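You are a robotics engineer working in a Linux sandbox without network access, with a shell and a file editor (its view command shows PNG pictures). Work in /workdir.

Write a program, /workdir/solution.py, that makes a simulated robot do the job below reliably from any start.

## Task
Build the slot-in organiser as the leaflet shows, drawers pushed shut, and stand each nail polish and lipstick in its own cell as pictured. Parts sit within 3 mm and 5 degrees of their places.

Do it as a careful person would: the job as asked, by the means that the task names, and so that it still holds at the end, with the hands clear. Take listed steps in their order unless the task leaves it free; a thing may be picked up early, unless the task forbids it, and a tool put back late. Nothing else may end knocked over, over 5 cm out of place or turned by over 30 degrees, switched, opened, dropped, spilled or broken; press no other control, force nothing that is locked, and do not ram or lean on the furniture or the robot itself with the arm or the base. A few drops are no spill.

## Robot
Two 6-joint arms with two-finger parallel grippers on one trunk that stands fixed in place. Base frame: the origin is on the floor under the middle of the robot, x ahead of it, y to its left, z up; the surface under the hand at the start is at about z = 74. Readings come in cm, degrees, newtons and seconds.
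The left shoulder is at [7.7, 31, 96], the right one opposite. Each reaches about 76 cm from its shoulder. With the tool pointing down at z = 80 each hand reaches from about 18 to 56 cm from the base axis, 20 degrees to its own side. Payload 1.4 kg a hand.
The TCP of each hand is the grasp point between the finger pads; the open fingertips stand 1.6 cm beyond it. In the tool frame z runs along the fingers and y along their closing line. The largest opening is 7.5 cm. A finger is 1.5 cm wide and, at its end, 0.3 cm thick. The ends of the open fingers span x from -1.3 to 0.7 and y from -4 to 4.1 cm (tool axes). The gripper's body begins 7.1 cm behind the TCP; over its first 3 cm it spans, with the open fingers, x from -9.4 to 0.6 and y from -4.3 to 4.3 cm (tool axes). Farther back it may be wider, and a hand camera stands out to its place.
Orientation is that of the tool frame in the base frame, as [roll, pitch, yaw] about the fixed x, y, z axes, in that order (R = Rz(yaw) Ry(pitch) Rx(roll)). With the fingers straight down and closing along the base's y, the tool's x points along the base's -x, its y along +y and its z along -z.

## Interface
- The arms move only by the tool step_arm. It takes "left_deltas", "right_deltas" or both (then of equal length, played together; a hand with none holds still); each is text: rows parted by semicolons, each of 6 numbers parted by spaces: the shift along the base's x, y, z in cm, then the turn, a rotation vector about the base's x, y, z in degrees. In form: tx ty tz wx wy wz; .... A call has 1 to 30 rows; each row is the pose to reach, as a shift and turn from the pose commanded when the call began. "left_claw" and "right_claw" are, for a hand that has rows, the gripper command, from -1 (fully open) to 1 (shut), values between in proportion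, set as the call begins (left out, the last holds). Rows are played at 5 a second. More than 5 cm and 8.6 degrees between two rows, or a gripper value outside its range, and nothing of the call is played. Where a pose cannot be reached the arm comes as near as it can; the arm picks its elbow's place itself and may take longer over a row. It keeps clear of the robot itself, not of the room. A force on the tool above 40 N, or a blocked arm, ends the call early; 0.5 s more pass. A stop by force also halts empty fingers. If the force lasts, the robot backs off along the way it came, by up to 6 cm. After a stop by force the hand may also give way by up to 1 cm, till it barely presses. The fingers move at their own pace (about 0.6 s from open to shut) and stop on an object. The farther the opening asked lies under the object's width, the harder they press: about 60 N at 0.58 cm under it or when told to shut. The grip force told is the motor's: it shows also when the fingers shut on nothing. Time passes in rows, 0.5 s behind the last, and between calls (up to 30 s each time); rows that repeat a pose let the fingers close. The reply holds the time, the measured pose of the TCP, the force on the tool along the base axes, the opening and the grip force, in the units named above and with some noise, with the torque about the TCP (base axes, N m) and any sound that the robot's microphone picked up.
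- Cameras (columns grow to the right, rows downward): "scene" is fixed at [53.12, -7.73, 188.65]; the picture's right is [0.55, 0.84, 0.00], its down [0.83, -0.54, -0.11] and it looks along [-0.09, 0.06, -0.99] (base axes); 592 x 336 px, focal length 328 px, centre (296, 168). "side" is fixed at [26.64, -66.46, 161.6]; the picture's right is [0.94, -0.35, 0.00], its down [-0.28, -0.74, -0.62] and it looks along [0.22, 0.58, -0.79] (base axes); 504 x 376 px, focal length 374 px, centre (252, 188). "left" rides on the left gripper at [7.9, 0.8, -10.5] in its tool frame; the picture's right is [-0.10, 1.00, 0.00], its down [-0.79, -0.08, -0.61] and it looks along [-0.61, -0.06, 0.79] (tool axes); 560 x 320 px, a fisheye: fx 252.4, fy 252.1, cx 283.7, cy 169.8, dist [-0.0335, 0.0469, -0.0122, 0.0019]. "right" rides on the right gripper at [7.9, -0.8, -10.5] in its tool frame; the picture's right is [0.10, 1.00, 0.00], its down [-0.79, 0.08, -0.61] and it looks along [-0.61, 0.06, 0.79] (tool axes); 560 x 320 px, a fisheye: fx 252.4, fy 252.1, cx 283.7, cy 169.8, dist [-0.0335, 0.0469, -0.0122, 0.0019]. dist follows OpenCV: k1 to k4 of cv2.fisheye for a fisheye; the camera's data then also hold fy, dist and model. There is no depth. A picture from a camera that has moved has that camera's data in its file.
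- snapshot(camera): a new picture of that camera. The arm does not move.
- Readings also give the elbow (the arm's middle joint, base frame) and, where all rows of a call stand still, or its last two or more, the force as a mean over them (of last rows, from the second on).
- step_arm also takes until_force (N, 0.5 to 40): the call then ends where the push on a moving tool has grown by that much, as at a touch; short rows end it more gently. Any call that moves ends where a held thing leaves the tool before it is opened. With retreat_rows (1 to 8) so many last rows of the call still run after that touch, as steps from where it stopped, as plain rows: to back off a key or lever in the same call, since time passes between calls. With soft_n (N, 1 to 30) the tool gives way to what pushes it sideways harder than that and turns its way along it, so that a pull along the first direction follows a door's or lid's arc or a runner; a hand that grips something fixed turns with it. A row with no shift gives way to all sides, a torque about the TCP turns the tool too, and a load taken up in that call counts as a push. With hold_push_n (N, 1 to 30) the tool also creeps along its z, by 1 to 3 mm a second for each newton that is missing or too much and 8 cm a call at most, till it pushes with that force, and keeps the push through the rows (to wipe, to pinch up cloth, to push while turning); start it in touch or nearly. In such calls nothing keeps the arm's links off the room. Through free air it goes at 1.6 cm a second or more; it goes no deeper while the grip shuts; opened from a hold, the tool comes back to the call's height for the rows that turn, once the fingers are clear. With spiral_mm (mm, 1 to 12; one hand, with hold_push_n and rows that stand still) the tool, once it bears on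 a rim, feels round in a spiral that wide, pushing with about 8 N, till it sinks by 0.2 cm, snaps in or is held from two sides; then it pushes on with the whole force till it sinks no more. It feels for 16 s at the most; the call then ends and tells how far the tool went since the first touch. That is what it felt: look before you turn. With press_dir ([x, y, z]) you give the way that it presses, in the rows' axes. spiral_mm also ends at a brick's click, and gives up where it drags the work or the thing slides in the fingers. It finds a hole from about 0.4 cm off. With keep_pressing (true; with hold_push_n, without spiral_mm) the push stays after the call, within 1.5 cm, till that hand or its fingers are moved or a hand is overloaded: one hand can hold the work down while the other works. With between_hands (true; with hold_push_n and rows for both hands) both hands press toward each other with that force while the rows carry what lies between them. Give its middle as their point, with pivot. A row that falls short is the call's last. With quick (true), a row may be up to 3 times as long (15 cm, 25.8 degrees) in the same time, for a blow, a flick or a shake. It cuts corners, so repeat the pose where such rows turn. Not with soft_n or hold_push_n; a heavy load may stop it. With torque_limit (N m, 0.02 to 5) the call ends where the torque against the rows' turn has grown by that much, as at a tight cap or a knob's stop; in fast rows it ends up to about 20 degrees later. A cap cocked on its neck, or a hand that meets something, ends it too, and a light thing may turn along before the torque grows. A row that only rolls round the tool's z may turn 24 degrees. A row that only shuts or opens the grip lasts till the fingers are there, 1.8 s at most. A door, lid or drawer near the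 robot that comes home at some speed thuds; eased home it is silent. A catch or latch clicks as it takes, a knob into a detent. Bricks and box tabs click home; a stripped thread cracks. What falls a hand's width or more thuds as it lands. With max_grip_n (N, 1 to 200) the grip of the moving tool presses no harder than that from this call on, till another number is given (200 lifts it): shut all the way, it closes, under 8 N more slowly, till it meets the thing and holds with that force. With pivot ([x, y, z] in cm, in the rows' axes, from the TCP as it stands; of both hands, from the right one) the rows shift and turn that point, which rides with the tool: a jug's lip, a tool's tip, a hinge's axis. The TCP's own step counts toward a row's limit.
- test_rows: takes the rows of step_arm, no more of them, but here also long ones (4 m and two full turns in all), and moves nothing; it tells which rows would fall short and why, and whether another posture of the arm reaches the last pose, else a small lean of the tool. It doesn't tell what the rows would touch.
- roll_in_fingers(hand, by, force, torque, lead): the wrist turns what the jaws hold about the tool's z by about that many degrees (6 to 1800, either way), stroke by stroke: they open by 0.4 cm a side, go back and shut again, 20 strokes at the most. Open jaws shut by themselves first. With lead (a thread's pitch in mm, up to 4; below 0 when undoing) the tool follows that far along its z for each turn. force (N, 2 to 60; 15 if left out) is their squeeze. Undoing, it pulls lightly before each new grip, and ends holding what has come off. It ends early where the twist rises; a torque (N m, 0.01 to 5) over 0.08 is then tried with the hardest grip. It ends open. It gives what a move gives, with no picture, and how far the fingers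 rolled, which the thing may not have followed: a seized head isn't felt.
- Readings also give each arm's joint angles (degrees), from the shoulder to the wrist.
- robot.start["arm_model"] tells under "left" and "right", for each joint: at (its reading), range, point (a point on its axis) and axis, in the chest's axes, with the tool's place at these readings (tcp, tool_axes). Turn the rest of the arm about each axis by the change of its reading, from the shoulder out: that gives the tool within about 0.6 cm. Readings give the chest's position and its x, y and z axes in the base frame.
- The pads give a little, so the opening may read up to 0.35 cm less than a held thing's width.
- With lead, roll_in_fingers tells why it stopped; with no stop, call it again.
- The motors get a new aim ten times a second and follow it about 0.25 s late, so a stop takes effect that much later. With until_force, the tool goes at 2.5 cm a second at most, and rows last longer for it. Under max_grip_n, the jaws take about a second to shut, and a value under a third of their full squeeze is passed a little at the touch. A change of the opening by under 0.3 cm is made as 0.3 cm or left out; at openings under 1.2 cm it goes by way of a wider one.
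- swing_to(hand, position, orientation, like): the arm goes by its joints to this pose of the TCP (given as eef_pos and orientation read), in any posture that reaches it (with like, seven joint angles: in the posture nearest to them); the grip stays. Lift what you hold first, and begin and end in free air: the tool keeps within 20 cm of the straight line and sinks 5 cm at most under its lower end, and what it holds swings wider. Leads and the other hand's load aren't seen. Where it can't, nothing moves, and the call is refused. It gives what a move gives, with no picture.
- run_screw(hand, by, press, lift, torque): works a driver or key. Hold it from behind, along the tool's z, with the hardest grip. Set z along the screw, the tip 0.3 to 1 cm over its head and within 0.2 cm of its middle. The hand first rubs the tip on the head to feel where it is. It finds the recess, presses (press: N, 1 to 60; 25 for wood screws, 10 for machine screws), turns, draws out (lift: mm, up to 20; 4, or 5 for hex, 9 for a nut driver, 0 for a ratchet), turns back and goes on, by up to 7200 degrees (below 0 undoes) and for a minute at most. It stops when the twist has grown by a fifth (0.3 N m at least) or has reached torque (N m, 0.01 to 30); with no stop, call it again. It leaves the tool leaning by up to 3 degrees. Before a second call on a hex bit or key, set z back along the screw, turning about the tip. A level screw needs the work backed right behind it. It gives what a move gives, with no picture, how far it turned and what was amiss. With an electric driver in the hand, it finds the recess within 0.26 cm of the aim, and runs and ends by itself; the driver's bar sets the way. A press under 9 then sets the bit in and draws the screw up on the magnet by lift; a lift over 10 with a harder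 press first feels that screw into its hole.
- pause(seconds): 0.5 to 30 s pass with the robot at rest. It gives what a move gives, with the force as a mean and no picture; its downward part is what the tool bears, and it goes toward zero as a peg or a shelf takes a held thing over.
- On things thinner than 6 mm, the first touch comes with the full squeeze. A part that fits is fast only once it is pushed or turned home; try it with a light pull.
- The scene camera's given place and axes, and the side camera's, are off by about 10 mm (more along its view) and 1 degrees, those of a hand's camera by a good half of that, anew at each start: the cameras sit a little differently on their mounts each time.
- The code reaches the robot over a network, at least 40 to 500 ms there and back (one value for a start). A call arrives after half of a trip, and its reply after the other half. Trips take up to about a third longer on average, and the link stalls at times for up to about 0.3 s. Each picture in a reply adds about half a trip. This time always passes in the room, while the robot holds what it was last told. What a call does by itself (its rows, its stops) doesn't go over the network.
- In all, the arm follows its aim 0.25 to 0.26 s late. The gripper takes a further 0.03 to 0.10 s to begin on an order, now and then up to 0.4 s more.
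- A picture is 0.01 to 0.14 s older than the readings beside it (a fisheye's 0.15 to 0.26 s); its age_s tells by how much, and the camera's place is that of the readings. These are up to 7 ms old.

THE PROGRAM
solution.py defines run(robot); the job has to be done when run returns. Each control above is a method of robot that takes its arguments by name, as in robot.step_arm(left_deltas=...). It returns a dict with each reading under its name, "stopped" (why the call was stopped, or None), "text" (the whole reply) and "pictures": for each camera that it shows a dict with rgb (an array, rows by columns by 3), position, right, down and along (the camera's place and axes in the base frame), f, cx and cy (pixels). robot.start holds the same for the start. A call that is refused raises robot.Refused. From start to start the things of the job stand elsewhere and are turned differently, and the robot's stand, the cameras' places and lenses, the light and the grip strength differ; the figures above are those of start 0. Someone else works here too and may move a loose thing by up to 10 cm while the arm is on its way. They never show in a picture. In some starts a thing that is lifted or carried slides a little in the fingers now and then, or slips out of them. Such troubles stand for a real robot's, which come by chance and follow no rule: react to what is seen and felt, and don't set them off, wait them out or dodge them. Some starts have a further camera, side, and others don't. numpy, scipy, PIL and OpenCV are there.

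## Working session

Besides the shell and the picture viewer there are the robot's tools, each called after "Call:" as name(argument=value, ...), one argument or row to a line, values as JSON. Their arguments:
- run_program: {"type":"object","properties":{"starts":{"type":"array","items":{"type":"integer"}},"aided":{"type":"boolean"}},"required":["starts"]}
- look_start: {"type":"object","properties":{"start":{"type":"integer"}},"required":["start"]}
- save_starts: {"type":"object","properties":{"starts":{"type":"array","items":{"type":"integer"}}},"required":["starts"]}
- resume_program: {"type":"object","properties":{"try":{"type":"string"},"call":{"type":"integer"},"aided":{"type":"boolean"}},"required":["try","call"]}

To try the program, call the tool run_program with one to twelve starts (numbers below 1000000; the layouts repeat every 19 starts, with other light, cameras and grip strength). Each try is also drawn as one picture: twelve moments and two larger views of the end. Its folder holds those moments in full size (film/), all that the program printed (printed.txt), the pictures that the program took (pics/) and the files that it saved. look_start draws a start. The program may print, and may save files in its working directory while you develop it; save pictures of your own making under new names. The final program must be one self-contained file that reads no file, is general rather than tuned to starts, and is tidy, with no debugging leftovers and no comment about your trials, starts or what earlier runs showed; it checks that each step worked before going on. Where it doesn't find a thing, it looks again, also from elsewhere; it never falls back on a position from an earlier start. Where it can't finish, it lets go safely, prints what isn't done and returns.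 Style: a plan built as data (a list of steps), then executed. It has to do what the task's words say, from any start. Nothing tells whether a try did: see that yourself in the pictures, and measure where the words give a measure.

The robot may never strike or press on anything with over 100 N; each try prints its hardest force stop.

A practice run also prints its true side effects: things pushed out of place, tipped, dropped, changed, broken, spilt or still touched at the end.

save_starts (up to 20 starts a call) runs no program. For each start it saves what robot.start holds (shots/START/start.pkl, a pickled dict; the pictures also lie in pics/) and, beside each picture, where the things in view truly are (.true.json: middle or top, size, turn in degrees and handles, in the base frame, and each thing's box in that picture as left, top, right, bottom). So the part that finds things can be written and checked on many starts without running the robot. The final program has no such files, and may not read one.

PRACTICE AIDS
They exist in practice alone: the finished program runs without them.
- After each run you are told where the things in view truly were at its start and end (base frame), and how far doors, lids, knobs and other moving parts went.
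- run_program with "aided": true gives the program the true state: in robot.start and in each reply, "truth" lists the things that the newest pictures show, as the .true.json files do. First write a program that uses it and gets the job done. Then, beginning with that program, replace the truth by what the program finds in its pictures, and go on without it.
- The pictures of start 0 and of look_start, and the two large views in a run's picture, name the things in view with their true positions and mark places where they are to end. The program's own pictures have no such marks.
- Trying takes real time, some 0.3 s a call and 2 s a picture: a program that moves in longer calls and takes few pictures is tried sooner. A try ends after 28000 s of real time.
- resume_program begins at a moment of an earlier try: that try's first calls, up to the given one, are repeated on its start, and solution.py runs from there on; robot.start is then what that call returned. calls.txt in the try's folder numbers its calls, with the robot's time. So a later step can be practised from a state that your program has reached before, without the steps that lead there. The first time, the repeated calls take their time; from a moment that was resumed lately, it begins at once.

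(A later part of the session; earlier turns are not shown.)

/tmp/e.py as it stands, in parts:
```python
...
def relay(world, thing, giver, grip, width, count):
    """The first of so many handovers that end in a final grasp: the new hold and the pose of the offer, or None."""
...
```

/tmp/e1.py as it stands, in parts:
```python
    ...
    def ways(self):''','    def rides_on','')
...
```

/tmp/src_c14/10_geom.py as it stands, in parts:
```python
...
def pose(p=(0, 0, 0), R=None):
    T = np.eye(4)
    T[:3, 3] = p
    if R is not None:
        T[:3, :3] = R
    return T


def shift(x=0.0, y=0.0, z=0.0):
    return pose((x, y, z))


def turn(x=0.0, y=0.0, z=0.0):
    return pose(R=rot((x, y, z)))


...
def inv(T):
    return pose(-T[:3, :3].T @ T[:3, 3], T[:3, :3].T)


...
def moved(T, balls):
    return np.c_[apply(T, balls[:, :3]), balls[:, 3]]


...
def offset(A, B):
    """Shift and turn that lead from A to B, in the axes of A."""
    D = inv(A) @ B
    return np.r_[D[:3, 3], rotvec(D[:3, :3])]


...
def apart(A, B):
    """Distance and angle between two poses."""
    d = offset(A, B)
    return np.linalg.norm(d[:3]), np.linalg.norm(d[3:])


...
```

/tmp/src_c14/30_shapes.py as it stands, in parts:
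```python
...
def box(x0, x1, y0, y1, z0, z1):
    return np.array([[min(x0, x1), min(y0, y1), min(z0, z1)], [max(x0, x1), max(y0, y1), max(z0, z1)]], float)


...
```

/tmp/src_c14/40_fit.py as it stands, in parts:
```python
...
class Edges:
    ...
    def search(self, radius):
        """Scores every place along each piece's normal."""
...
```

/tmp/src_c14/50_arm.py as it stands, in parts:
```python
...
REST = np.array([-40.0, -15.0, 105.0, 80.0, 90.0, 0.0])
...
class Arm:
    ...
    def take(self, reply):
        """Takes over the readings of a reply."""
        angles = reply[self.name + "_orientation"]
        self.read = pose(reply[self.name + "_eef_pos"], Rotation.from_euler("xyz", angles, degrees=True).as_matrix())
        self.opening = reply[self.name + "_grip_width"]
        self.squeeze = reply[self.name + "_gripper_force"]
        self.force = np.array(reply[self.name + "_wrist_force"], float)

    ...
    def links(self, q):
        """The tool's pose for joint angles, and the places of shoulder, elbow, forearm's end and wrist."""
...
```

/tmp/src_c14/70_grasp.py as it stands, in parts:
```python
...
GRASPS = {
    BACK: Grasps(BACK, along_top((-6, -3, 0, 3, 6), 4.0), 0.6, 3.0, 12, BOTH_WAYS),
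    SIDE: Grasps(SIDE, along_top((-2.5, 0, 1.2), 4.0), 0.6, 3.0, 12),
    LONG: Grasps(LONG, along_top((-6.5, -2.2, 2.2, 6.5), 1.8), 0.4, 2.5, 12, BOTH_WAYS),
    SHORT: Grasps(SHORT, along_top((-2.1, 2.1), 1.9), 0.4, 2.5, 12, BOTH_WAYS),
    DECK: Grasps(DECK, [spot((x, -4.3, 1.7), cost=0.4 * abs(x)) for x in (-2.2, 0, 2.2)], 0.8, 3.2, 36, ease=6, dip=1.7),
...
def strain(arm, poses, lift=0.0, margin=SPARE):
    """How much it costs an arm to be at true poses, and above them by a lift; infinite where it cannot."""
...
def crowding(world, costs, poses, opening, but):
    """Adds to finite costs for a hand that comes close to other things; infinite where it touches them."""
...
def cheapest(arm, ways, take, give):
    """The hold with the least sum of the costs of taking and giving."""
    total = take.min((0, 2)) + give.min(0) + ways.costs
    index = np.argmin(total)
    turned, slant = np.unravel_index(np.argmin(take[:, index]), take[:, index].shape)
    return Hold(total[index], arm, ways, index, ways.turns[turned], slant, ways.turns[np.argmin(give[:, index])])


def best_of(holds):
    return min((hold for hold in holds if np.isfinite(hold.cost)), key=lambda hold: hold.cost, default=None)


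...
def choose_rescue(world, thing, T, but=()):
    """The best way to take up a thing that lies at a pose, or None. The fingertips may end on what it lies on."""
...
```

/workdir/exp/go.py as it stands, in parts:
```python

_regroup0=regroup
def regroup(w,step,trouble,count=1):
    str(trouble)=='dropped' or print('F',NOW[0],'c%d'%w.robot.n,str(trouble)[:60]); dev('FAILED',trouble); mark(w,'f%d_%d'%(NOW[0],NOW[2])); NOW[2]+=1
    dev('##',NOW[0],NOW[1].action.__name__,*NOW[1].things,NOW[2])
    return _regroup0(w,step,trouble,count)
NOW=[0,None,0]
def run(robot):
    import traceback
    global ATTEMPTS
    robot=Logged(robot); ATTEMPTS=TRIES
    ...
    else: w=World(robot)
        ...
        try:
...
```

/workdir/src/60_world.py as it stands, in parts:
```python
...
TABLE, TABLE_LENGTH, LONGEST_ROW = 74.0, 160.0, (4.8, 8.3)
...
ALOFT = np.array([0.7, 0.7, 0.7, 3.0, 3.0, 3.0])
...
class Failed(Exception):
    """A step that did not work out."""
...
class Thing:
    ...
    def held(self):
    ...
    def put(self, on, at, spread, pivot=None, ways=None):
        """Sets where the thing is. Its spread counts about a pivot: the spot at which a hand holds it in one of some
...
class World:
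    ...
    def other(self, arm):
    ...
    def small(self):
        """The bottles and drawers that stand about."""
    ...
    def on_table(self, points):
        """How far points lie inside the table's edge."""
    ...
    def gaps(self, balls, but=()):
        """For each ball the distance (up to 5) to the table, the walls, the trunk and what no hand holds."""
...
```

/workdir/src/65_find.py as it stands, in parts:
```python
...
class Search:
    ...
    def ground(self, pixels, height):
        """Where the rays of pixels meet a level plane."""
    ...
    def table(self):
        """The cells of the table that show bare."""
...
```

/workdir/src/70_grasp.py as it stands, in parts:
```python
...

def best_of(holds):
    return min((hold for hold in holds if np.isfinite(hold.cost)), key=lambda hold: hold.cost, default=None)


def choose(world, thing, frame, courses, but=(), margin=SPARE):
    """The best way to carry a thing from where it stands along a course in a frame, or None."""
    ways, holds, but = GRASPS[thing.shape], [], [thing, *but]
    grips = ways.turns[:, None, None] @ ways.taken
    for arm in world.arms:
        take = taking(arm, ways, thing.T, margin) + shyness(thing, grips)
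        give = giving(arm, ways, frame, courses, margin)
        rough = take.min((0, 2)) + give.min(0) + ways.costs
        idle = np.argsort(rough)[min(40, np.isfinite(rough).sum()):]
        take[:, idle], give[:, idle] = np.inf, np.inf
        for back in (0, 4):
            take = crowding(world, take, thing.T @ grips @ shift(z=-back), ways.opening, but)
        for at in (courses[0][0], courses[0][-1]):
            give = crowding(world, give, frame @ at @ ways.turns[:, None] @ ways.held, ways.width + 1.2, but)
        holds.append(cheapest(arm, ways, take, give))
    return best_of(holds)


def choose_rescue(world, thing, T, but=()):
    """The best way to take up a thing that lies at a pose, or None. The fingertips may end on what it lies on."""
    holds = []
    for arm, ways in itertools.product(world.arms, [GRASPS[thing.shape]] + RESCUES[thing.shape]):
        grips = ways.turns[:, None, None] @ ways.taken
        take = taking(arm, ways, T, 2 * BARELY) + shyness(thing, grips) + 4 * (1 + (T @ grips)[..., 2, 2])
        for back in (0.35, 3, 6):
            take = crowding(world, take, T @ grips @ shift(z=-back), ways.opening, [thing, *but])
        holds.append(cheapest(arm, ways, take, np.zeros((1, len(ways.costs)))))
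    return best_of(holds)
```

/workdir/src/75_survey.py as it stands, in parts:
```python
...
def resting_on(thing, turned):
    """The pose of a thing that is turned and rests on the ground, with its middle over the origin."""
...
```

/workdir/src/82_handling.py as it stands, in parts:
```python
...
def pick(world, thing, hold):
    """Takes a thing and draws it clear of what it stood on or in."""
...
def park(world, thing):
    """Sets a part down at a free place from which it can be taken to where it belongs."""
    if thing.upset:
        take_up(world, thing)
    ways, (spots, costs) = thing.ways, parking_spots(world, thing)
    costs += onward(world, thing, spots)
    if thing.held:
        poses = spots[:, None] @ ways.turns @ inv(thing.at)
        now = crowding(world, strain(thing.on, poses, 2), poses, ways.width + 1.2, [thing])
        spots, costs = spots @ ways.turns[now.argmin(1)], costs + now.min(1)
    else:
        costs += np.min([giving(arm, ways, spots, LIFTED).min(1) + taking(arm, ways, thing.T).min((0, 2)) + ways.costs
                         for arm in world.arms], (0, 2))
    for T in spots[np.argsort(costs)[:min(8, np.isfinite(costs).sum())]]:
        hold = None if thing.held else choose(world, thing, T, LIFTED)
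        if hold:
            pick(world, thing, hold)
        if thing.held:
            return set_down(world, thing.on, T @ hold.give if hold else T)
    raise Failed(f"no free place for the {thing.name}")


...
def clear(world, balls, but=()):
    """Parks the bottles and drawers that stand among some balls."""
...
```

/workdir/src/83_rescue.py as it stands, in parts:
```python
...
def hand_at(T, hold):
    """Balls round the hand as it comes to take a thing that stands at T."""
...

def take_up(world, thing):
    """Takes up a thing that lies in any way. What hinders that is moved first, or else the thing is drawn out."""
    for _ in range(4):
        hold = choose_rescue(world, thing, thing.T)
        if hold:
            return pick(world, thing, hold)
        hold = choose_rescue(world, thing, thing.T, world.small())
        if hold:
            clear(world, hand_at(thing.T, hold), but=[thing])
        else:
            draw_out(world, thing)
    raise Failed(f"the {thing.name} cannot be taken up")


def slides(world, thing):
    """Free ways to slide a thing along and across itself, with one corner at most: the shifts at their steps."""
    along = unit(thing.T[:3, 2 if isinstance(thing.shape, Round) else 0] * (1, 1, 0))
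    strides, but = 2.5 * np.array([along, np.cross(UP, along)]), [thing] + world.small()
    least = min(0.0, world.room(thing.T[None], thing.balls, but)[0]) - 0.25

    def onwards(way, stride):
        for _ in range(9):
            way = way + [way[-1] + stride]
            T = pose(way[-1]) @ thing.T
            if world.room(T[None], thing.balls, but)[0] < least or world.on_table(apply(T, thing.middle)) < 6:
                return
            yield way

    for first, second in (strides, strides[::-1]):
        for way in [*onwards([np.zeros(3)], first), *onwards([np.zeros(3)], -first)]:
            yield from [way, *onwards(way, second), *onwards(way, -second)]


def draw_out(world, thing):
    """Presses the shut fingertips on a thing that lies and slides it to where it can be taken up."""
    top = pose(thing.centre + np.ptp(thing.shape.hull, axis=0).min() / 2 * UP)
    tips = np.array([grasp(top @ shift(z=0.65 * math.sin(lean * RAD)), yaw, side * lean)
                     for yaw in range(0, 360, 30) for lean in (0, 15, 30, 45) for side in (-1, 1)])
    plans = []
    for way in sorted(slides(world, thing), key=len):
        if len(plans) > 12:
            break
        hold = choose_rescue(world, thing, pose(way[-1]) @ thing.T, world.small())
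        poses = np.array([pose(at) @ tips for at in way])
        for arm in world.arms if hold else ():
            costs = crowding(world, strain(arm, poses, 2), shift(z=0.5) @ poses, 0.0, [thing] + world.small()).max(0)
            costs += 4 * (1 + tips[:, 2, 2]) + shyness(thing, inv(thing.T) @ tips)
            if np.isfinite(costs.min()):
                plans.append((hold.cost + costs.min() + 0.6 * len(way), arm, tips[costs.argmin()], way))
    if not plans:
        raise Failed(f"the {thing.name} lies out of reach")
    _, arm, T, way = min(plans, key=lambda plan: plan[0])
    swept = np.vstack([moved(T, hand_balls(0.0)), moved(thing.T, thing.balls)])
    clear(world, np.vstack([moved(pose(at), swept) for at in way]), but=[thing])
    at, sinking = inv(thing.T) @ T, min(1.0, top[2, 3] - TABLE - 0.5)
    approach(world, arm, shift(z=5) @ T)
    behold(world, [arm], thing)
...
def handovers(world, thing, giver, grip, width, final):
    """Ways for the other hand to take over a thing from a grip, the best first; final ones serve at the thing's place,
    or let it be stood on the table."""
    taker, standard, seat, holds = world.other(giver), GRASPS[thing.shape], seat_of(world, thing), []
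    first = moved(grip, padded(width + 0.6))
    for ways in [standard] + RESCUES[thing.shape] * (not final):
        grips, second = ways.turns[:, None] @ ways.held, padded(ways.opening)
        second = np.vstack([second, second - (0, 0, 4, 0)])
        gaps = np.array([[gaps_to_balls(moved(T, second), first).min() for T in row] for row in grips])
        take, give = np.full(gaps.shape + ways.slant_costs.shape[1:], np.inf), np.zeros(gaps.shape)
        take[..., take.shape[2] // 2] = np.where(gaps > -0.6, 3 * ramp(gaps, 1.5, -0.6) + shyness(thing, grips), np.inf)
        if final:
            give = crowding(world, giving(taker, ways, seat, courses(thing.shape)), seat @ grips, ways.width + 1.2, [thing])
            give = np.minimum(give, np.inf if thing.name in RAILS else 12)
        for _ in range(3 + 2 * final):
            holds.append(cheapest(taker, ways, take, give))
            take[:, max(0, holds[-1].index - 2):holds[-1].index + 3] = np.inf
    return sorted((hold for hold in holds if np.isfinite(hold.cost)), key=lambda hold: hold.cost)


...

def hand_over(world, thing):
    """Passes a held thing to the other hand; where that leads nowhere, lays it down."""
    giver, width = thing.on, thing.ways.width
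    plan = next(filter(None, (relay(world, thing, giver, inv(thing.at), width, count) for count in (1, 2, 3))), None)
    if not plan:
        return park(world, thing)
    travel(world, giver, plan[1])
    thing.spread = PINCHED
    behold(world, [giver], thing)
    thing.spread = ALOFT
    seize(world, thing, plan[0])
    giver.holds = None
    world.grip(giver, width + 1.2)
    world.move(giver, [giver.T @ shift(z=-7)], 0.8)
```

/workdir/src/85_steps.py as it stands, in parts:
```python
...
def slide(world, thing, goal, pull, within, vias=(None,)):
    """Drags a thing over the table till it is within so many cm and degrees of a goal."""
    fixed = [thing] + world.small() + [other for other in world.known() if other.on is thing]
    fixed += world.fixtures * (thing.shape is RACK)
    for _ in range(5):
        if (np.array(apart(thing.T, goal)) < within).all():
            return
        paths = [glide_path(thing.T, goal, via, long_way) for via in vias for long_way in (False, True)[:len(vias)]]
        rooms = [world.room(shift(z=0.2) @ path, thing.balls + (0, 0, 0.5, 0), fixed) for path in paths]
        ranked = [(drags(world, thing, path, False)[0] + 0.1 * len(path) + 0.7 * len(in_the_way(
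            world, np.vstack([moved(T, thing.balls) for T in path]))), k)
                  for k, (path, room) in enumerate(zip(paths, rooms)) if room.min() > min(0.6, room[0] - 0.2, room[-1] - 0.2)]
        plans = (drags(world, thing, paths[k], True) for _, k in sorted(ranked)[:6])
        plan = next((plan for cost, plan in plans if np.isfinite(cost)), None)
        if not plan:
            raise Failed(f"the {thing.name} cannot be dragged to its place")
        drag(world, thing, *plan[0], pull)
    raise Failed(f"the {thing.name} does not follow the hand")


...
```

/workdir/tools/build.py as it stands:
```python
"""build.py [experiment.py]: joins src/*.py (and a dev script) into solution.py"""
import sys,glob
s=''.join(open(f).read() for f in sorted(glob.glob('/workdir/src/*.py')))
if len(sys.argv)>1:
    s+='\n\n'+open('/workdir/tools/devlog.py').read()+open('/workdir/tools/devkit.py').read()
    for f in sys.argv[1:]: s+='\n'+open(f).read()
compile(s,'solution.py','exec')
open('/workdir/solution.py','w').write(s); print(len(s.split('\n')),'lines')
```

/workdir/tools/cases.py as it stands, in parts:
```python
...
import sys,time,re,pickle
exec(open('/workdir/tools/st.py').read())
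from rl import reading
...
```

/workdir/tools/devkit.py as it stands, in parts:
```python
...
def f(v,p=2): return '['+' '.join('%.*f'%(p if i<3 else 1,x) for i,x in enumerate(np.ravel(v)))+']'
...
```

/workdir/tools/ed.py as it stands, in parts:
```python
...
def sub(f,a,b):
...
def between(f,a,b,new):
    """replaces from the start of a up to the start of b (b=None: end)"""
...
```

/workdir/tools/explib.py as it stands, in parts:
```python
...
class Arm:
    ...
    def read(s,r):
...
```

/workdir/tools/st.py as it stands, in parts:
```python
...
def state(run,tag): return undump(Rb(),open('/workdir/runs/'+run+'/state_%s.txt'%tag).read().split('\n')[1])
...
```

```bash
cd /workdir; cat src/65_find.py
```

```text
# ----------------------------------------------------------------------------------------------
# Finding things in a whole picture
# ----------------------------------------------------------------------------------------------

WORK_AREA = box(20, 85, -80, 70, 0, 0)[:, :2]
TABLE_COLOUR = np.array([138.0, 150.0, 147.0], np.float32)


def table_tint(picture):
    """How the table's colour in a picture differs from its true one; nothing if little of the table shows."""
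    spots = apply(inv(picture.T), list(itertools.product(range(38, 80), range(-70, 70), [TABLE])))
    pixels = picture.project(spots)
    colours = picture.colours(pixels[picture.inside(pixels) & (spots[:, 2] > 1)])
    colours = colours[(colours.max(1) > 80) & (colours[:, 0] < 1.15 * colours[:, 1])]
    if len(colours) < 500:
        return []
    usual = np.median(colours, 0)
    for _ in range(6):
        ratio = np.log((colours + 1) / (usual + 1))
        level = ratio.mean(1)
        weight = np.exp(-((ratio - level[:, None]) ** 2).sum(1) / 0.06**2 - (level / 0.35) ** 2) + 1e-9
        usual = weight @ colours / weight.sum()
    return [(usual / TABLE_COLOUR).astype(np.float32)]


def disc(radius):
    return cv2.getStructuringElement(cv2.MORPH_ELLIPSE, (2 * radius + 1,) * 2)


@functools.lru_cache
def samples(shape, grown):
    """Points on the convex surface round a shape, each with the normals on both its sides and its size: on the faces
    if the shape is not grown, else on its edges."""
    middle, rows = shape.skin.mean(0), []
    skin = middle + (shape.skin - middle) * (1 + 2 * grown / np.ptp(shape.skin, axis=0))
    hull = ConvexHull(skin)
    for index, (triangle, normal) in enumerate(zip(skin[hull.simplices], hull.equations[:, :3])):
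        area = np.linalg.norm(np.cross(*np.diff(triangle, axis=0))) / 2
        count = round(100 * area / hull.area + 0.4)
        for k in range(0 if grown else count):
            depth, across = math.sqrt((k + 0.5) / count), 0.618 * (k + index) % 1
            rows.append(np.r_[np.array([1 - depth, depth * across, depth * (1 - across)]) @ triangle, normal, -normal, area / count])
        for corner, neighbour in enumerate(hull.neighbors[index] if grown else ()):
            a, b = np.delete(triangle, corner, 0)
            count, other = math.ceil(math.dist(a, b) / 1.5), hull.equations[neighbour, :3]
            if neighbour > index and normal @ other < 0.999:
                rows += [np.r_[a + (k + 0.5) / count * (b - a), normal, other, math.dist(a, b) / count] for k in range(count)]
    return np.split(np.float32(rows), (3, 6, 9), axis=1)


class Search:
    """One picture taken from a known place, and the parts of it that are hidden or already accounted for."""

    def __init__(self, world, picture, T):
        self.world, self.picture, self.T, self.back = world, picture, T, inv(T)
        self.view = Body(picture, Node(T))
        self.pixels = np.stack(np.meshgrid(*map(np.arange, picture.size)), -1)
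        ground = self.ground(self.pixels, TABLE + 2)[..., :2]
        self.area = picture.inside(self.pixels, 1) & ((ground > WORK_AREA[0]) & (ground < WORK_AREA[1])).all(-1)
        self.screens = [Body(Gripper(arm.opening), Node(arm.T)) for arm in world.arms]
        self.hidden = ~picture.inside(self.pixels, 1)
        self.taken, self.owned, self.pale = np.zeros((3, *self.area.shape), bool)
        for arm, screen in zip(world.arms, self.screens):
            for lump in screen.what.lumps:
                self.hidden |= self.mask(apply(arm.T, lump.points), 2)
            for ball in arm.balls(arm.T, arm.opening):
                if ball[3] > 2 and np.linalg.norm(ball[:3] - T[:3, 3]) > 18:
                    self.hidden |= self.mask(ball[:3] + 0.75 * ball[3] * corners(box(-1, 1, -1, 1, -1, 1)))

    def ground(self, pixels, height):
        """Where the rays of pixels meet a level plane."""
        rays = self.picture.rays(pixels) @ self.T[:3, :3].T
        return self.T[:3, 3] + rays * (height - self.T[2, 3]) / np.minimum(rays[..., 2:], -0.05)

    def figure(self, points):
        """The outline, in pixels, of the convex body round points of the room."""
        P = apply(self.back, points)
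        if self.picture.fisheye:
            P = ((P[:, None] + P) / 2).reshape(-1, 3)
        P = P[P[:, 2] > 0.5]
        return cv2.convexHull(self.picture.project(P).astype(np.float32))[:, 0] if len(P) > 2 else None

    def mask(self, points, wider=0):
        mask, figure = np.zeros(self.area.shape, np.uint8), self.figure(points)
        if figure is not None:
            cv2.fillConvexPoly(mask, np.rint(np.clip(figure, -3000, 3000)).astype(np.int32), 1)
        return cv2.dilate(mask, disc(wider)) > 0

    def claim(self, thing):
        """Marks the pixels that a known thing may cover as taken, and those that have its colour too as owned. A fixture
        owns every pale patch that reaches into its middle."""
        points = thing.shape.skin if isinstance(thing.shape, Round) else corners(thing.shape.hull)
        if thing in self.world.fixtures:
            points = (thing.shape.skin - thing.middle) * (0.8, 0.8, 0.6) + thing.middle
            points = points[ConvexHull(points).vertices]
        mask = self.mask(apply(thing.T, points), 1)
        self.owned[mask] |= likeness(thing.shape.material, self.picture.rgb[mask]) > 0.2
        if thing in self.world.fixtures:
            patches, _ = ndimage.label(likeness("white", self.picture.rgb) > 0.5)
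            self.pale |= cv2.dilate(np.uint8(np.isin(patches, patches[mask]) & (patches > 0)), disc(2)) > 0
        self.taken |= mask

    def from_above(self, image, height):
        """An image of the picture laid out on a level plane: one cell for each centimetre of x and y."""
        spots = np.stack(np.meshgrid(np.arange(100), np.arange(200) - 100, [height], indexing="ij"), -1)[:, :, 0]
        P = apply(self.back, spots)
        pixels = self.picture.project(P)
        shown = self.picture.inside(pixels, 1) & (P[..., 2] > 1)
        return np.uint8(shown & (self.picture.colours(pixels, np.float32(image * ~self.hidden)) > 0.5))

    def table(self):
        """The cells of the table that show bare."""
        bare = cv2.morphologyEx(self.from_above(likeness("table", self.picture.rgb), TABLE), cv2.MORPH_OPEN, disc(1))
        patches, count = ndimage.label(bare)
        large = 1 + np.flatnonzero(ndimage.sum(bare, patches, range(1, count + 1)) > 150)
        return np.argwhere(np.isin(patches, large)) - (0, 100)

    def fixtures(self):
        """Boxes round the large pale things on the table."""
        rgb = self.picture.rgb
        pale = (rgb.max(-1) > 100) & (likeness("table", rgb) < 0.3) & (likeness("wood", rgb) < 0.6) & ~self.taken
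        cells = self.from_above(pale & (likeness("rose", rgb) < 0.5), TABLE + 3)
        cells *= self.world.on_table(np.moveaxis(np.indices(cells.shape), 0, -1) - (0, 100)) > 2
        cells = cv2.morphologyEx(cv2.morphologyEx(cells, cv2.MORPH_OPEN, disc(1)), cv2.MORPH_CLOSE, disc(2))
        found = []
        for outline in cv2.findContours(cells, cv2.RETR_EXTERNAL, cv2.CHAIN_APPROX_SIMPLE)[0]:
            if np.prod(cv2.minAreaRect(outline)[1]) > 480:
                filled = np.argwhere(cv2.fillConvexPoly(np.zeros_like(cells), cv2.convexHull(outline), 1)) - (0, 100)
                strips = [filled[filled[:, 0] // 3 == row] for row in np.unique(filled[:, 0] // 3)]
                boxes = [np.c_[[strip.min(0) - 0.5, strip.max(0) + 0.5], [0, 11]] for strip in strips]
                found.append(Thing("fixture", Solid("white", boxes, spacing=9)))
                found[-1].put(None, shift(z=TABLE), np.zeros(6))
        return found

    def colouring(self, thing):
        """How much each pixel that is not accounted for looks like a thing, and which pixels are accounted for."""
        like = likeness(thing.shape.material, self.picture.rgb)
        unknown = self.hidden | self.taken & (self.owned | (like < 0.5) | (not thing.upset))
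        if thing.shape.material == "white":
            unknown |= self.pale | (self.world.on_table(self.ground(self.pixels, TABLE)) < -3)
        return np.float32(like * ~unknown), unknown

    def covered(self, shape, grown, poses, image):
        """For many poses, the sum of an image over the figure of a shape, or along its outline if the shape is grown."""
        seen, (points, first, second, sizes) = np.float32(self.back @ poses), samples(shape, grown)
        sights = points - np.einsum("nji,nj->ni", seen[:, :3, :3], -seen[:, :3, 3])[:, None]
        first, second = (np.einsum("nkj,kj->nk", sights, normals) for normals in (first, second))
        weights = first * second < 0 if grown else np.maximum(second, 0) / np.linalg.norm(sights, axis=-1)
        pixels = self.picture.project(sights @ seen[:, :3, :3].swapaxes(1, 2))
        return (weights * self.picture.colours(pixels, image)) @ sizes[:, 0]

    def filling(self, thing, T):
        """How well the figure of a thing at a pose fills a patch of its colour, and how much of the figure shows."""
        (like, unknown), points = self.colouring(thing), apply(T, thing.shape.skin)
        figure = self.mask(points)
        inside, ring = figure & ~unknown, self.mask(points, 7) & ~self.mask(points, 2) & ~unknown
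        return like[inside].sum() / (inside.sum() + 1) - like[ring].sum() / (ring.sum() + 1), inside.sum() / (figure.sum() + 1)

    def guesses(self, thing):
        """Upright poses at which the thing's figure fills a patch of its colour, the best first, with their merits."""
        like, unknown = self.colouring(thing)
        seeds = like
        if thing.shape.material == "dark":
            like = np.float32((1 - likeness("table", self.picture.rgb)) * ~unknown)
        inner = np.where(unknown, np.float32(0.4), like)
        patches, _ = ndimage.label(ndimage.binary_dilation((seeds > 0.5) & self.area))
        found = []
        for index, place in enumerate(ndimage.find_objects(patches), 1):
            patch = self.pixels[place][(patches[place] == index) & (seeds[place] > 0.5)]
            found += self._laid(thing, patch, inner, like)
        return sorted(found, key=lambda guess: -guess[0])

    def _laid(self, thing, patch, inner, like):
        middle = thing.shape.skin.mean(0)
        centre = self.ground(patch.mean(0), TABLE + middle[2])
        rim = max(2, round(0.8 * self.picture.f[0] / np.linalg.norm(centre - self.T[:3, 3])))
        found = []
        for yaw in [0] if isinstance(thing.shape, Round) else range(0, 90 if thing.shape is DRAWER else 180, 10):
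            T = flat(*centre, yaw) @ pose(-middle)
            figure = self.figure(apply(T, thing.shape.skin))
            if figure is None or not 0.15 < len(patch) / (cv2.contourArea(figure) + 1) < 8:
                continue
            corner = np.floor(figure.min(0)).astype(int) - rim
            size = np.ceil(figure.max(0)).astype(int) + rim + 1 - corner
            stencil = np.zeros(size[::-1], np.uint8)
            cv2.fillConvexPoly(stencil, np.rint((figure - corner) * 16).astype(np.int32), 1, shift=4)
            ring = cv2.dilate(stencil, disc(rim)) - stencil
            play = np.abs(np.ptp(patch, axis=0) - np.ptp(figure, axis=0)).astype(int) // 2 + 2 * rim + size // 6
            merit = 0
            for image, kernel, sign in ((inner, cv2.erode(stencil, np.ones((2, 2))), 1), (like, ring, -1)):
                window = cv2.warpAffine(image, np.c_[np.eye(2), play - corner], tuple((size + 2 * play).tolist()))
                merit += sign * cv2.matchTemplate(window, np.float32(kernel / max(1, kernel.sum())), cv2.TM_CCORR)
            _, best, _, at = cv2.minMaxLoc(merit)
            found.append((best, pose(self.ground(patch.mean(0) + at - play, centre[2]) - centre) @ T))
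        return found

    def fitted(self, thing, T, others=()):
        """A pose drawn onto the edges in this picture and in those of other searches, and the share of its edges
        that they bear out."""
        node, fit, free = Node(T), Fit(), thing.upset
        screens = [Body(other.shape, Node(other.T)) for other in self.world.near(T[:3, 3]) if other is not thing and free]
        fit.tie(node, None, T, ALOFT / 1.5 if free else [0.6, 0.6, 0.02, 0.1, 0.1, 5], pose(thing.middle, T[:3, :3].T))
        for search in (self, *others):
            view = Body(search.picture, Node(search.T))
            fit.see(view, [Body(thing.shape, node)], search.screens + screens)
            if search is not self:
                fit.tie(view.node, None, search.T, [0.15, 0.15, 0.15, 0.3, 0.3, 0.3])
        fit.sweep(8 + 4 * free, 600 if free else 300).refine()
        return node.T, fit.support()[0]

    def find(self, thing, near=None, within=1e3):
        """The best pose for a thing with its merit (2 at best), or None."""
        if thing.upset:
            return Hunt(thing, [self], near, within).best()
        tried, found = [], []
        for merit, T in self.guesses(thing):
            if merit < 0.3 or len(tried) > 3:
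                break
            middle = apply(T, thing.middle)
            close = near is None or np.linalg.norm(middle[:2] - near[:2]) < within
            if close and all(max(apart(T, U) / np.array([2, 25])) > 1 for U in tried):
                tried.append(T)
                rise = (self.world.floor(middle) - TABLE) * (thing.shape.material != "dark")
                T, support = self.fitted(thing, pose((middle - self.T[:3, 3]) * rise / (middle[2] - self.T[2, 3])) @ T)
                found.append((merit + support, T))
        return max(found, key=lambda each: each[0], default=None)

    def share(self, material, thing):
        """Where the pixels of a material lie that show on a tray, in the tray's axes."""
        shown = self.mask(apply(thing.T, thing.shape.skin)) & ~self.hidden & (likeness(material, self.picture.rgb) > 0.5)
        return apply(inv(thing.T), self.ground(self.pixels[shown], TABLE + 3))

    def sample(self, thing, T, points):
        """The colours at points of a thing that stands at T, or None if they are mostly out of sight. A knob cannot
        be told from what stands behind it."""
        P = apply(self.back @ T, points)
        pixels = self.picture.project(P)
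        shown = self.picture.inside(pixels) & (P[:, 2] > 1) & ~thing.shape.hides(apply(inv(T), self.T[:3, 3]), points)
        shown &= self.picture.colours(pixels, np.float32(self.hidden | self.taken & (thing.shape is DRAWER))) < 0.1
        for other in self.world.near(T[:3, 3]):
            if other is not thing:
                shown &= ~other.shape.hides(apply(inv(other.T), self.T[:3, 3]), apply(inv(other.T) @ T, points))
        return self.picture.colours(pixels[shown]) if shown.mean() > 0.3 else None

    def slotted(self, thing, T):
        """How plainly each slot of a flat part at T stands out from the face on both its sides."""
        face = math.copysign(thing.shape.hull[1, 1] + 0.02, apply(inv(T), self.T[:3, 3])[1])
        for (x0, _, z0), (x1, _, z1) in thing.shape.cuts:
            lines = [self.sample(thing, T, np.linspace((x, face, z0 + 0.4), (x, face, z1 - 0.4), 8))
                     for x in (x0 + x1) / 2 + np.linspace(-0.9, 0.9, 13)]
            if all(line is not None for line in lines):
                colours = np.array([line.mean(0) for line in lines])
                steps = [np.abs(colours[4:9] - beside).sum(1) for beside in (colours[:5], colours[8:])]
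                yield np.minimum(*steps).max() / colours.max(0).sum()

    def facing(self, thing, T):
        """How well the picture agrees that a thing faces as it does at T, by its slots, knob, label, groove or band;
        0 if these are out of sight."""
        along = np.linspace(-1, 1, 20)[:, None] * (1, 0, 0)
        if thing.name in POLISHES:
            return 0.0
        if thing.name in RAILS:
            return np.mean([2 * mark - 0.12 for mark in self.slotted(thing, T)] or 0.0)
        if isinstance(thing.shape, Round):
            side = 1.12 * unit(apply(inv(T), self.T[:3, 3]) * (1, 1, 0))
            mark, plain = (side + (z + 0.7 * along[:, :1]) * UP for z in (BAND, thing.shape.hull[1, 2] - BAND))
        elif thing.shape is DRAWER:
            mark, plain = 0.4 * along + (0, -4.5, 2.92), 0.5 * along + 2.2 * np.sign(along) + (0, -4.5, 2.92)
        elif thing.shape is DECK:
            mark, plain = 2.6 * along + (0, -4.72, 2.3), 1.5 * along + 5.5 * np.sign(along) + (0, -4.72, 2.3)
        else:
            mark, plain = (8 * along + (0, y, BASE_TOP + 0.02) for y in (GROOVE_Y, GROOVE_Y + 1.2))
        mark, plain = self.sample(thing, T, mark), self.sample(thing, T, plain)
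        if mark is None or plain is None:
            return 0.0
        if isinstance(thing.shape, Round):
            return (np.ptp(mark, axis=0).sum() - np.ptp(plain, axis=0).sum()) / plain.mean(0).sum()
        if thing.shape is DRAWER:
            return likeness("wood", mark).mean() - likeness("wood", plain).mean() - 0.2
        return 0.85 - np.median(mark[:, 0]) / np.median(plain[:, 0])


class Hunt:
    """The search for a thing that may lie in any way, in some pictures: for the poses at which its figure covers most
    of what has its colour, and little else."""

    def __init__(self, thing, searches, near=None, within=1e3):
        self.thing, self.searches, self.near, self.within = thing, searches, near, within
        self.middle, self.size = thing.shape.skin.mean(0), np.ptp(thing.shape.skin, axis=0)
        self.images = [(like, ~unknown - like) for like, unknown in (search.colouring(thing) for search in searches)]
        self.random = np.random.default_rng(len(searches))

    def _lowest(self, poses):
        return (self.thing.shape.skin @ poses[:, 2, :3].T).min(0) + poses[:, 2, 3]

    def _strewn(self, search, pixels, count):
        """Poses at random under some pixels, half of them with a face down."""
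        angles = self.random.uniform(0, 360, (count, 3))
        angles[:, 1] = self.random.normal(0, 15, count)
        angles[::2, :2] = np.round(angles[::2, :2] / 90) * 90
        poses = np.tile(np.eye(4), (count, 1, 1))
        poses[:, :3, :3] = Rotation.from_euler("xyz", angles, degrees=True).as_matrix()
        poses[:, :3, 3] = -poses[:, :3, :3] @ self.middle
        heights = TABLE + self.random.exponential(1.0, count) - self._lowest(poses)
        poses[:, :3, 3] += search.ground(self.random.choice(pixels, count), heights[:, None])
        return poses

    def _jittered(self, poses, blur, count):
        jitter = blur * self.random.normal(size=(count, 6)) * (self.random.random((count, 6)) < 0.6)
        steps, levers = np.tile(np.eye(4), (count, 1, 1)), np.sqrt(self.size @ self.size - self.size**2) / 2
        steps[:, :3, :3] = Rotation.from_rotvec(jitter[:, 3:] / levers).as_matrix()
        steps[:, :3, 3] = self.middle - steps[:, :3, :3] @ self.middle + 0.7 * jitter[:, :3]
        return np.vstack([poses, poses[np.arange(count) % len(poses)] @ steps])

    def merits(self, poses, strict=1.0):
        """How well the figure at each pose fits; the stricter, the more its outline counts."""
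        shape, total = self.thing.shape, 0
        for search, (like, unlike) in zip(self.searches, self.images):
            total += search.covered(shape, 0, poses, like - (0.3 + strict) * unlike) / np.sort(self.size)[1:].prod()
            for grown, image in ((-0.15, unlike), (0.45, like)) if strict > 0.3 else ():
                total -= 0.6 * strict * search.covered(shape, grown, poses, image) / self.size.sum()
        height = self._lowest(poses) - TABLE
        far = 0 if self.near is None else np.linalg.norm(poses[:, :2, :3] @ self.middle + poses[:, :2, 3] - self.near[:2], axis=1)
        return total / len(self.searches) - ramp(height, 0, -2) - 0.2 * ramp(height, 1.3, 9) - ramp(far / self.within, 0.5, 2)

    def _leaders(self, poses, strict, count):
        """The best poses that differ from each other."""
        R, marks, chosen = poses[:, :3, :3], self.merits(poses, strict), []
        bulk = ((R * self.size**2) @ R.swapaxes(1, 2)).reshape(-1, 9) / (4 * self.size.max())
        traits = np.c_[R @ self.middle + poses[:, :3, 3], bulk]
        while len(chosen) < count and np.isfinite(marks).any():
            chosen.append(np.argmax(marks))
            marks[np.linalg.norm(traits - traits[chosen[-1]], axis=1) < 1.2] = -np.inf
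        return poses[chosen]

    def candidates(self):
        seeds = [(search, search.pixels[(like > 0.5) & search.area]) for search, (like, _) in zip(self.searches, self.images)]
        seeds = [(search, pixels) for search, pixels in seeds if len(pixels)]
        if not seeds:
            return []
        crowd = np.vstack([self._strewn(search, pixels, 5000 // len(seeds)) for search, pixels in seeds])
        for blur, count in zip(np.geomspace(1.5, 0.12, 12), (40, 30, 24, 18, 14, 10, 8, 6, 5, 5, 4, 4)):
            crowd = self._jittered(self._leaders(crowd, min(1.0, 0.4 / blur), count), blur, 1000)
        return self._leaders(crowd, 1.0, 4)

    def judged(self, T):
        """The merit (2 at best) of a pose after it has been drawn onto the edges, and that pose."""
        last = self.searches[-1]
        T, support = last.fitted(self.thing, T, self.searches[:-1])
        fills, shown = np.transpose([search.filling(self.thing, T) for search in self.searches])
        return support + fills @ shown / max(shown.sum(), 0.7) - last.world.implausible(self.thing, T), T

    def best(self):
        """The best pose with its merit, or None."""
        found = [self.judged(T) for T in self.candidates()]
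        return max(found, key=lambda each: each[0] + self.merits(each[1][None])[0], default=None)
```

```bash
cd /workdir; cat tools/st.py tools/go.py tools/ed.py tools/chain.sh tools/log.sh; ls runs | tail -20
```

```text
"""helpers to load a dumped state"""
import sys,os,glob
sys.path.insert(0,'/workdir/tools'); os.makedirs('/tmp/st',exist_ok=True); os.chdir('/tmp/st')
for _f in sorted(glob.glob('/workdir/src/*.py'))+['/workdir/tools/devlog.py','/workdir/tools/devkit.py']: exec(compile(open(_f).read(),_f,'exec'))
class Rb: n=0; last={}
def state(run,tag): return undump(Rb(),open('/workdir/runs/'+run+'/state_%s.txt'%tag).read().split('\n')[1])
from rl import load,picfiles,getpic
def pics(run,*ns):
    D='/workdir/runs/'+run; L=load(D); F=picfiles(D,L); out={}
    for n in ns: out[L[n][1]['camera']]=Picture(getpic(D,L,n,F))
    return out
def relook(w,run,ns,things):
    P=pics(run,*ns); d={}
    for cam,p in P.items():
        a=getattr(w,cam); p.balance(np.median(w.tints[cam],0)); a.read=p.T@inv(a.given_mount); d[a]=p
    return Sight(w,d,things)
def show(s): print(' '.join('%s%s'%(a.name[0],f(offset(a.T,s.nodes[a].T))) for a in s.views),'|',' '.join('%s %.2f/%d'%(short(x.name),*s.alone[x]) for x in s.things if s.alone[x][1]>3))
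"""go.py LAST TRIES [run_dir tag] : dev build that runs PLAN[tag:LAST]"""
import os,sys,subprocess,re
last,tries=int(sys.argv[1]),int(sys.argv[2]); call,state,first=0,'',0
if len(sys.argv)>3:
    call,state=open('/workdir/runs/%s/state_%s.txt'%(sys.argv[3],sys.argv[4])).read().split('\n'); t=sys.argv[4]
    first=1 if t=='survey' else int(re.findall(r'\d+',t)[0])
open('/workdir/exp/state.py','w').write('STATE=%r\nCALL,FIRST,LAST,TRIES=%s,%d,%d,%d\nTROUBLE=%r\nDROP=%r\n'%(state,call,first,last,tries,os.environ.get('TROUBLE'),[x for x in os.environ.get('DROP','').split(',') if x]))
subprocess.run(['python3','/workdir/tools/build.py','/workdir/exp/state.py','/workdir/exp/go.py','/workdir/exp/drop.py']+sys.argv[5:]); print('call',call)
def _p(f): return '/workdir/'+(f if '/' in f else 'src/%s.py'%f)
def sub(f,a,b):
    f=_p(f); s=open(f).read(); assert s.count(a)==1,(f,s.count(a),a); open(f,'w').write(s.replace(a,b))
def between(f,a,b,new):
    """replaces from the start of a up to the start of b (b=None: end)"""
    f=_p(f); s=open(f).read(); assert s.count(a)==1,(f,s.count(a),a); i=s.index(a); j=len(s) if b is None else s.index(b,i+1)
    open(f,'w').write(s[:i]+new+s[j:])
#!/bin/bash
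# chain.sh run [step] : the rescue chain of each troubled step (all of it for one step)
if [ -n "$2" ]; then awk -v s="$2" '/^## /{on=($2==s)} on' /workdir/runs/$1/dev.txt | grep "EXAMINED\|SEIZE\|HAND_OVER\|DRAW_OUT\|DROP\|FAILED\|^== f" | cut -c1-140 | head -${3:-30}
else awk '/^## /{if($2!=s){if(t~/[DF]/)printf "%s:%s ",s,t; t=""}; s=$2} /  DROP/{t=t"D"} /EXAMINED True/{t=t"e"} /EXAMINED False/{t=t"x"} /SEIZE/{t=t substr($2,1,1) $4} /DRAW_OUT/{t=t"w"} /^FAILED/&&!/dropped/{t=t"F"} END{if(t~/[DF]/)printf "%s:%s",s,t; print ""}' /workdir/runs/$1/dev.txt | cut -c1-600; fi
#!/bin/bash
# log.sh run step [all] : the dev log of one step, without plain moves unless asked
d=/workdir/runs/$1
awk -v s="$2" '/^## /{on=($2==s)} on' $d/dev.txt | if [ -n "$3" ]; then cat; else grep -v '^    c[0-9]* .*/[0-9]*$'; fi | sed 's/ | \(\([a-z]* [0-9.]*\/[0-9]* *\)\{1,3\}\)\([a-z]* [0-9.]*\/[0-9]* *\)*/ | \1/' | cut -c1-200
029_start45
029_start46
029_start47
029_start48
029_start49
030_start0
031_start0
032_start0
033_start48
034_start50
034_start51
034_start52
034_start53
034_start54
034_start55
035_start56
035_start57
035_start58
035_start59
035_start60
```

```bash
cd /workdir; cp -r src /tmp/src_c15; python3 - <<'E'
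exec(open('tools/ed.py').read())
sub('70_grasp','''def best_of(holds):
    return min((hold for hold in holds if np.isfinite(hold.cost)), key=lambda hold: hold.cost, default=None)
''','''def few_cheapest(arm, ways, take, give, count):
    """So many holds that are unlike each other."""
    for _ in range(count):
        hold = cheapest(arm, ways, take, give)
        take[:, max(0, hold.index - 2):hold.index + 3] = np.inf
        yield hold


def ranked(holds):
    return sorted((hold for hold in holds if np.isfinite(hold.cost)), key=lambda hold: hold.cost)
''')
sub('70_grasp','''        holds.append(cheapest(arm, ways, take, give))
    return best_of(holds)
''','''        holds.append(cheapest(arm, ways, take, give))
    return next(iter(ranked(holds)), None)
''')
sub('70_grasp','''def choose_rescue(world, thing, T, but=()):
    """The best way to take up a thing that lies at a pose, or None. The fingertips may end on what it lies on."""''',
'''def rescues(world, thing, T, but=()):
    """Ways to take up a thing that lies at a pose, the best first. The fingertips may end on what it lies on."""''')
sub('70_grasp','''        holds.append(cheapest(arm, ways, take, np.zeros((1, len(ways.costs)))))
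    return best_of(holds)
''','''        holds += few_cheapest(arm, ways, take, np.zeros((1, len(ways.costs))), 5)
    return ranked(holds)
''')
between('83_rescue','def take_up(','def slides(','''def promising(world, thing, holds):
    """The first of some holds from which a thing can be passed on to a grasp that serves at its place, or else the first."""
    return next((hold for hold in holds[:8] if hold.ways is GRASPS[thing.shape]
                 or shortest_relay(world, thing, hold.arm, hold.ways.held[hold.index], hold.ways.width)), holds[0])


def take_up(world, thing):
    """Takes up a thing that lies in any way. What hinders that is moved first, or else the thing is drawn out."""
    for _ in range(4):
        holds = rescues(world, thing, thing.T)
        if holds:
            return pick(world, thing, promising(world, thing, holds))
        holds = rescues(world, thing, thing.T, world.small())
        if holds:
            clear(world, hand_at(thing.T, holds[0]), but=[thing])
        else:
            draw_out(world, thing)
    raise Failed(f"the {thing.name} cannot be taken up")


''')
sub('83_rescue','''        hold = choose_rescue(world, thing, pose(way[-1]) @ thing.T, world.small())
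''','''        holds = rescues(world, thing, pose(way[-1]) @ thing.T, world.small())
''')
sub('83_rescue','for arm in world.arms if hold else ():','for arm in world.arms if holds else ():')
sub('83_rescue','plans.append((hold.cost + costs','plans.append((holds[0].cost + costs')
sub('83_rescue','''        for _ in range(3 + 2 * final):
            holds.append(cheapest(taker, ways, take, give))
            take[:, max(0, holds[-1].index - 2):holds[-1].index + 3] = np.inf
    return sorted((hold for hold in holds if np.isfinite(hold.cost)), key=lambda hold: hold.cost)
''','''        holds += few_cheapest(taker, ways, take, give, 3 + 2 * final)
    return ranked(holds)
''')
sub('83_rescue','''def hand_over(world, thing):
    """Passes a held thing to the other hand; where that leads nowhere, lays it down."""
    giver, width = thing.on, thing.ways.width
    plan = next(filter(None, (relay(world, thing, giver, inv(thing.at), width, count) for count in (1, 2, 3))), None)
''','''def shortest_relay(world, thing, giver, grip, width):
    return next(filter(None, (relay(world, thing, giver, grip, width, count) for count in (1, 2, 3))), None)


def hand_over(world, thing):
    """Passes a held thing to the other hand; where that leads nowhere, lays it down."""
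    giver, width = thing.on, thing.ways.width
    plan = shortest_relay(world, thing, giver, inv(thing.at), width)
''')
sub('82_handling','now = crowding(world, strain(thing.on, poses, 2), poses, ways.width + 1.2, [thing])','now = crowding(world, strain(thing.on, poses, 2), shift(z=0.35) @ poses, ways.width + 1.2, [thing])')
sub('65_find','WORK_AREA = box(20, 85, -80, 70, 0, 0)[:, :2]','WORK_AREA = box(16, 85, -90, 90, 0, 0)[:, :2]')
E
grep -n "choose_rescue\|best_of\|ranked" src/* tools/dev*.py tools/mock.py exp/*.py; grep -n WORK_AREA src/*; cat exp/drop.py; cat exp/go.py
```

```text
src/70_grasp.py:149:def ranked(holds):
src/70_grasp.py:168:    return next(iter(ranked(holds)), None)
src/70_grasp.py:180:    return ranked(holds)
src/83_rescue.py:116:    return ranked(holds)
src/85_steps.py:79:        ranked = [(drags(world, thing, path, False)[0] + 0.1 * len(path) + 0.7 * len(in_the_way(
src/85_steps.py:82:        plans = (drags(world, thing, paths[k], True) for _, k in sorted(ranked)[:6])
src/65_find.py:7:WORK_AREA = box(16, 85, -90, 90, 0, 0)[:, :2]
src/65_find.py:61:        self.area = picture.inside(self.pixels, 1) & ((ground > WORK_AREA[0]) & (ground < WORK_AREA[1])).all(-1)

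_travel0=travel; DROPPED=set()
def travel(world,arm,goal):
    x=arm.holds
    if not x or x.name in DROPPED or not any(k in x.name for k in DROP): return _travel0(world,arm,goal)
    DROPPED.add(x.name); other=world.other(arm)
    poses=route(world,arm,goal,alone=not other.holds and not resting(other)); make_room(world,arm,poses)
    rows=paced(arm.aim,[arm.reading(T) for T in poses],3.0,7.0)
    rng=np.random.default_rng(int(abs(arm.read[0,3])*1000)); k=min(len(rows)-3,int(rng.choice([2,3,3,4,4,5,6,8,11])))
    world.play(arm,rows[:k]); dev('  DROP',x.name,k,f(x.centre,1))
    world.play(arm,rows[k:k+3],claw=float(1-2*(x.ways.width+1.0)/7.55)); world.grip(arm,0); arm.adrift=True
    raise Blocked('dropped')

_regroup0=regroup
def regroup(w,step,trouble,count=1):
    str(trouble)=='dropped' or print('F',NOW[0],'c%d'%w.robot.n,str(trouble)[:60]); dev('FAILED',trouble); mark(w,'f%d_%d'%(NOW[0],NOW[2])); NOW[2]+=1
    dev('##',NOW[0],NOW[1].action.__name__,*NOW[1].things,NOW[2])
    return _regroup0(w,step,trouble,count)
NOW=[0,None,0]
def run(robot):
    import traceback
    global ATTEMPTS
    robot=Logged(robot); ATTEMPTS=TRIES
    if STATE: robot.n=CALL; w=undump(robot,STATE)
    else: w=World(robot)
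    for k,s in list(enumerate(PLAN))[FIRST:LAST]:
        NOW[:]=k,s,0; dev('##',k,s.action.__name__,*s.things,0)
        try:
            if k==FIRST and TROUBLE: regroup(w,s,Lost(w[TROUBLE]) if TROUBLE in w.things else Failed(TROUBLE))
            carry_out(w,s)
        except Failed as e: print('GAVE UP',k,e); dev('FAILED',e); mark(w,'end'); return
        except Exception: print(traceback.format_exc()[-700:]); mark(w,'end'); return
        mark(w,str(k+1))
    print('done to',LAST)
```

```bash
cd /workdir; python3 - <<'E'
exec(open('tools/ed.py').read())
sub('65_find','WORK_AREA = box(16, 85, -90, 90, 0, 0)[:, :2]','WORK_AREA = box(20, 85, -80, 70, 0, 0)[:, :2]')
sub('65_find','''        seeds = [(search, search.pixels[(like > 0.5) & search.area]) for search, (like, _) in zip(self.searches, self.images)]
        seeds = [(search, pixels) for search, pixels in seeds if len(pixels)]
''','''        seeds = [(search, search.over_table(like > 0.5)) for search, (like, _) in zip(self.searches, self.images)]
        seeds = [(search, pixels) for search, pixels in seeds if len(pixels)]
''')
sub('65_find','''    def figure(self, points):''','''    def over_table(self, mask):
        """Those pixels of a mask that look at the table."""
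        return self.pixels[mask][self.world.on_table(self.ground(self.pixels[mask], TABLE + 1)) > -2]

    def figure(self, points):''')
sub('85_steps','''        ranked = [(drags''','''        rough = [(drags''')
sub('85_steps','''                  for k, (path, room) in''','''                 for k, (path, room) in''')
sub('85_steps','sorted(ranked)[:6]','sorted(rough)[:6]')
E
cat > tools/lying.py <<'E'
"""lying.py run tag name n : plans for random lying poses"""
import sys,time
exec(open('/workdir/tools/st.py').read())
run,tag,name,n=sys.argv[1:5]
w=state(run,tag); x=w[name]; rng=np.random.default_rng(1)
for a in w.arms: a.holds=None; a.read=a.aim=a.links(REST)[0]; a.joints=np.array(REST,float)
out=[]
while len(out)<int(n):
    R=turn(z=rng.uniform(0,360))@turn(x=rng.choice([-90,90]))
    T=shift(rng.uniform(28,58),rng.uniform(-45,45),TABLE)@resting_on(x,R)
    x.on=None; x.upset=True; x.put(None,T,ALOFT/2.5)
    if w.gaps(moved(shift(z=0.3)@T,x.balls),[x]).min()<0.2: continue
    t=time.time(); hs=rescues(w,x,T)
    if not hs: out.append('-'); print(f(x.centre,0),'none'); continue
    ok=[bool(h.ways is GRASPS[x.shape] or shortest_relay(w,x,h.arm,h.ways.held[h.index],h.ways.width)) for h in hs[:8]]
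    print(f(x.centre,0),''.join(h.arm.name[0].upper() if o else h.arm.name[0] for h,o in zip(hs,ok)),'%.0fs'%(time.time()-t)); out.append(1)
E
(python3 tools/lying.py 035_start57 f5_1 "left side" 10 > /tmp/a.txt 2>&1 &  python3 tools/lying.py 035_start58 f15_1 "middle divider" 10 > /tmp/b.txt 2>&1; wait); cat /tmp/a.txt /tmp/b.txt
```

```text
[53 1 74] RLL 2s
[54 -3 74] L 3s
[55 -7 74] RR 1s
[28 -21 74] RRLRRRLL 8s
[52 -18 74] RRR 2s
[53 -10 74] RRRRLR 4s
[51 -13 74] RRRR 4s
[43 42 74] none
[50 -5 74] RRRRRL 10s
[29 -18 74] RRLRRLRL 7s
[32 40 74] LLLLL 29s
[53 1 74] none
[54 -3 74] LL 11s
[28 13 74] LLLLRRL 2s
[55 -7 74] RRRRR 1s
[28 -21 74] RRRRR 1s
[34 45 74] LLlll 25s
[45 42 74] LLLLL 2s
[52 -18 74] RRRRR 2s
[32 42 74] LLlll 24s
```

```bash
cd /workdir; cat > /tmp/t.py <<'E'
import sys,time
exec(open('/workdir/tools/st.py').read())
for run,tag,name in (('035_start57','f5_1','left side'),('035_start58','f15_1','middle divider')):
    w=state(run,tag); x=w[name]; g=inv(x.at); ways=x.ways
    k=min(range(len(ways.held)),key=lambda k:sum(np.array(apart(ways.held[k],g))*(1,0.1)))
    print(name,x.on.name,k,f(offset(ways.held[k],g)),f(g[:3,3]),f(g[:3,2]),f(g[:3,0]))
    print(bool(shortest_relay(w,x,x.on,g,ways.width)),bool(shortest_relay(w,x,x.on,ways.held[k],ways.width)))
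    print(''.join('X' if relay(w,x,x.on,ways.held[j],ways.width,1) else '.' for j in range(max(0,k-12),min(len(ways.held),k+12))))
E
python3 /tmp/t.py; grep -rn "as far as\|could not go on" runs/03[3-5]*/dev.txt | cut -c1-150 | head
```

```text
left side left 148 [-0.07 0.00 0.15 0.0 -0.4 0.0] [2.13 -1.10 3.00] [-0.01 1.00 -0.00] [1.00 0.01 -0.00]
False False
XXXXXXXXXXXX.........XXX
middle divider left 49 [0.06 0.00 0.29 0.0 -0.2 0.0] [-3.26 -1.06 1.50] [0.00 1.00 -0.00] [-1.00 0.00 -0.00]
False False
XXXXXXXXXXXX........XXXX
```

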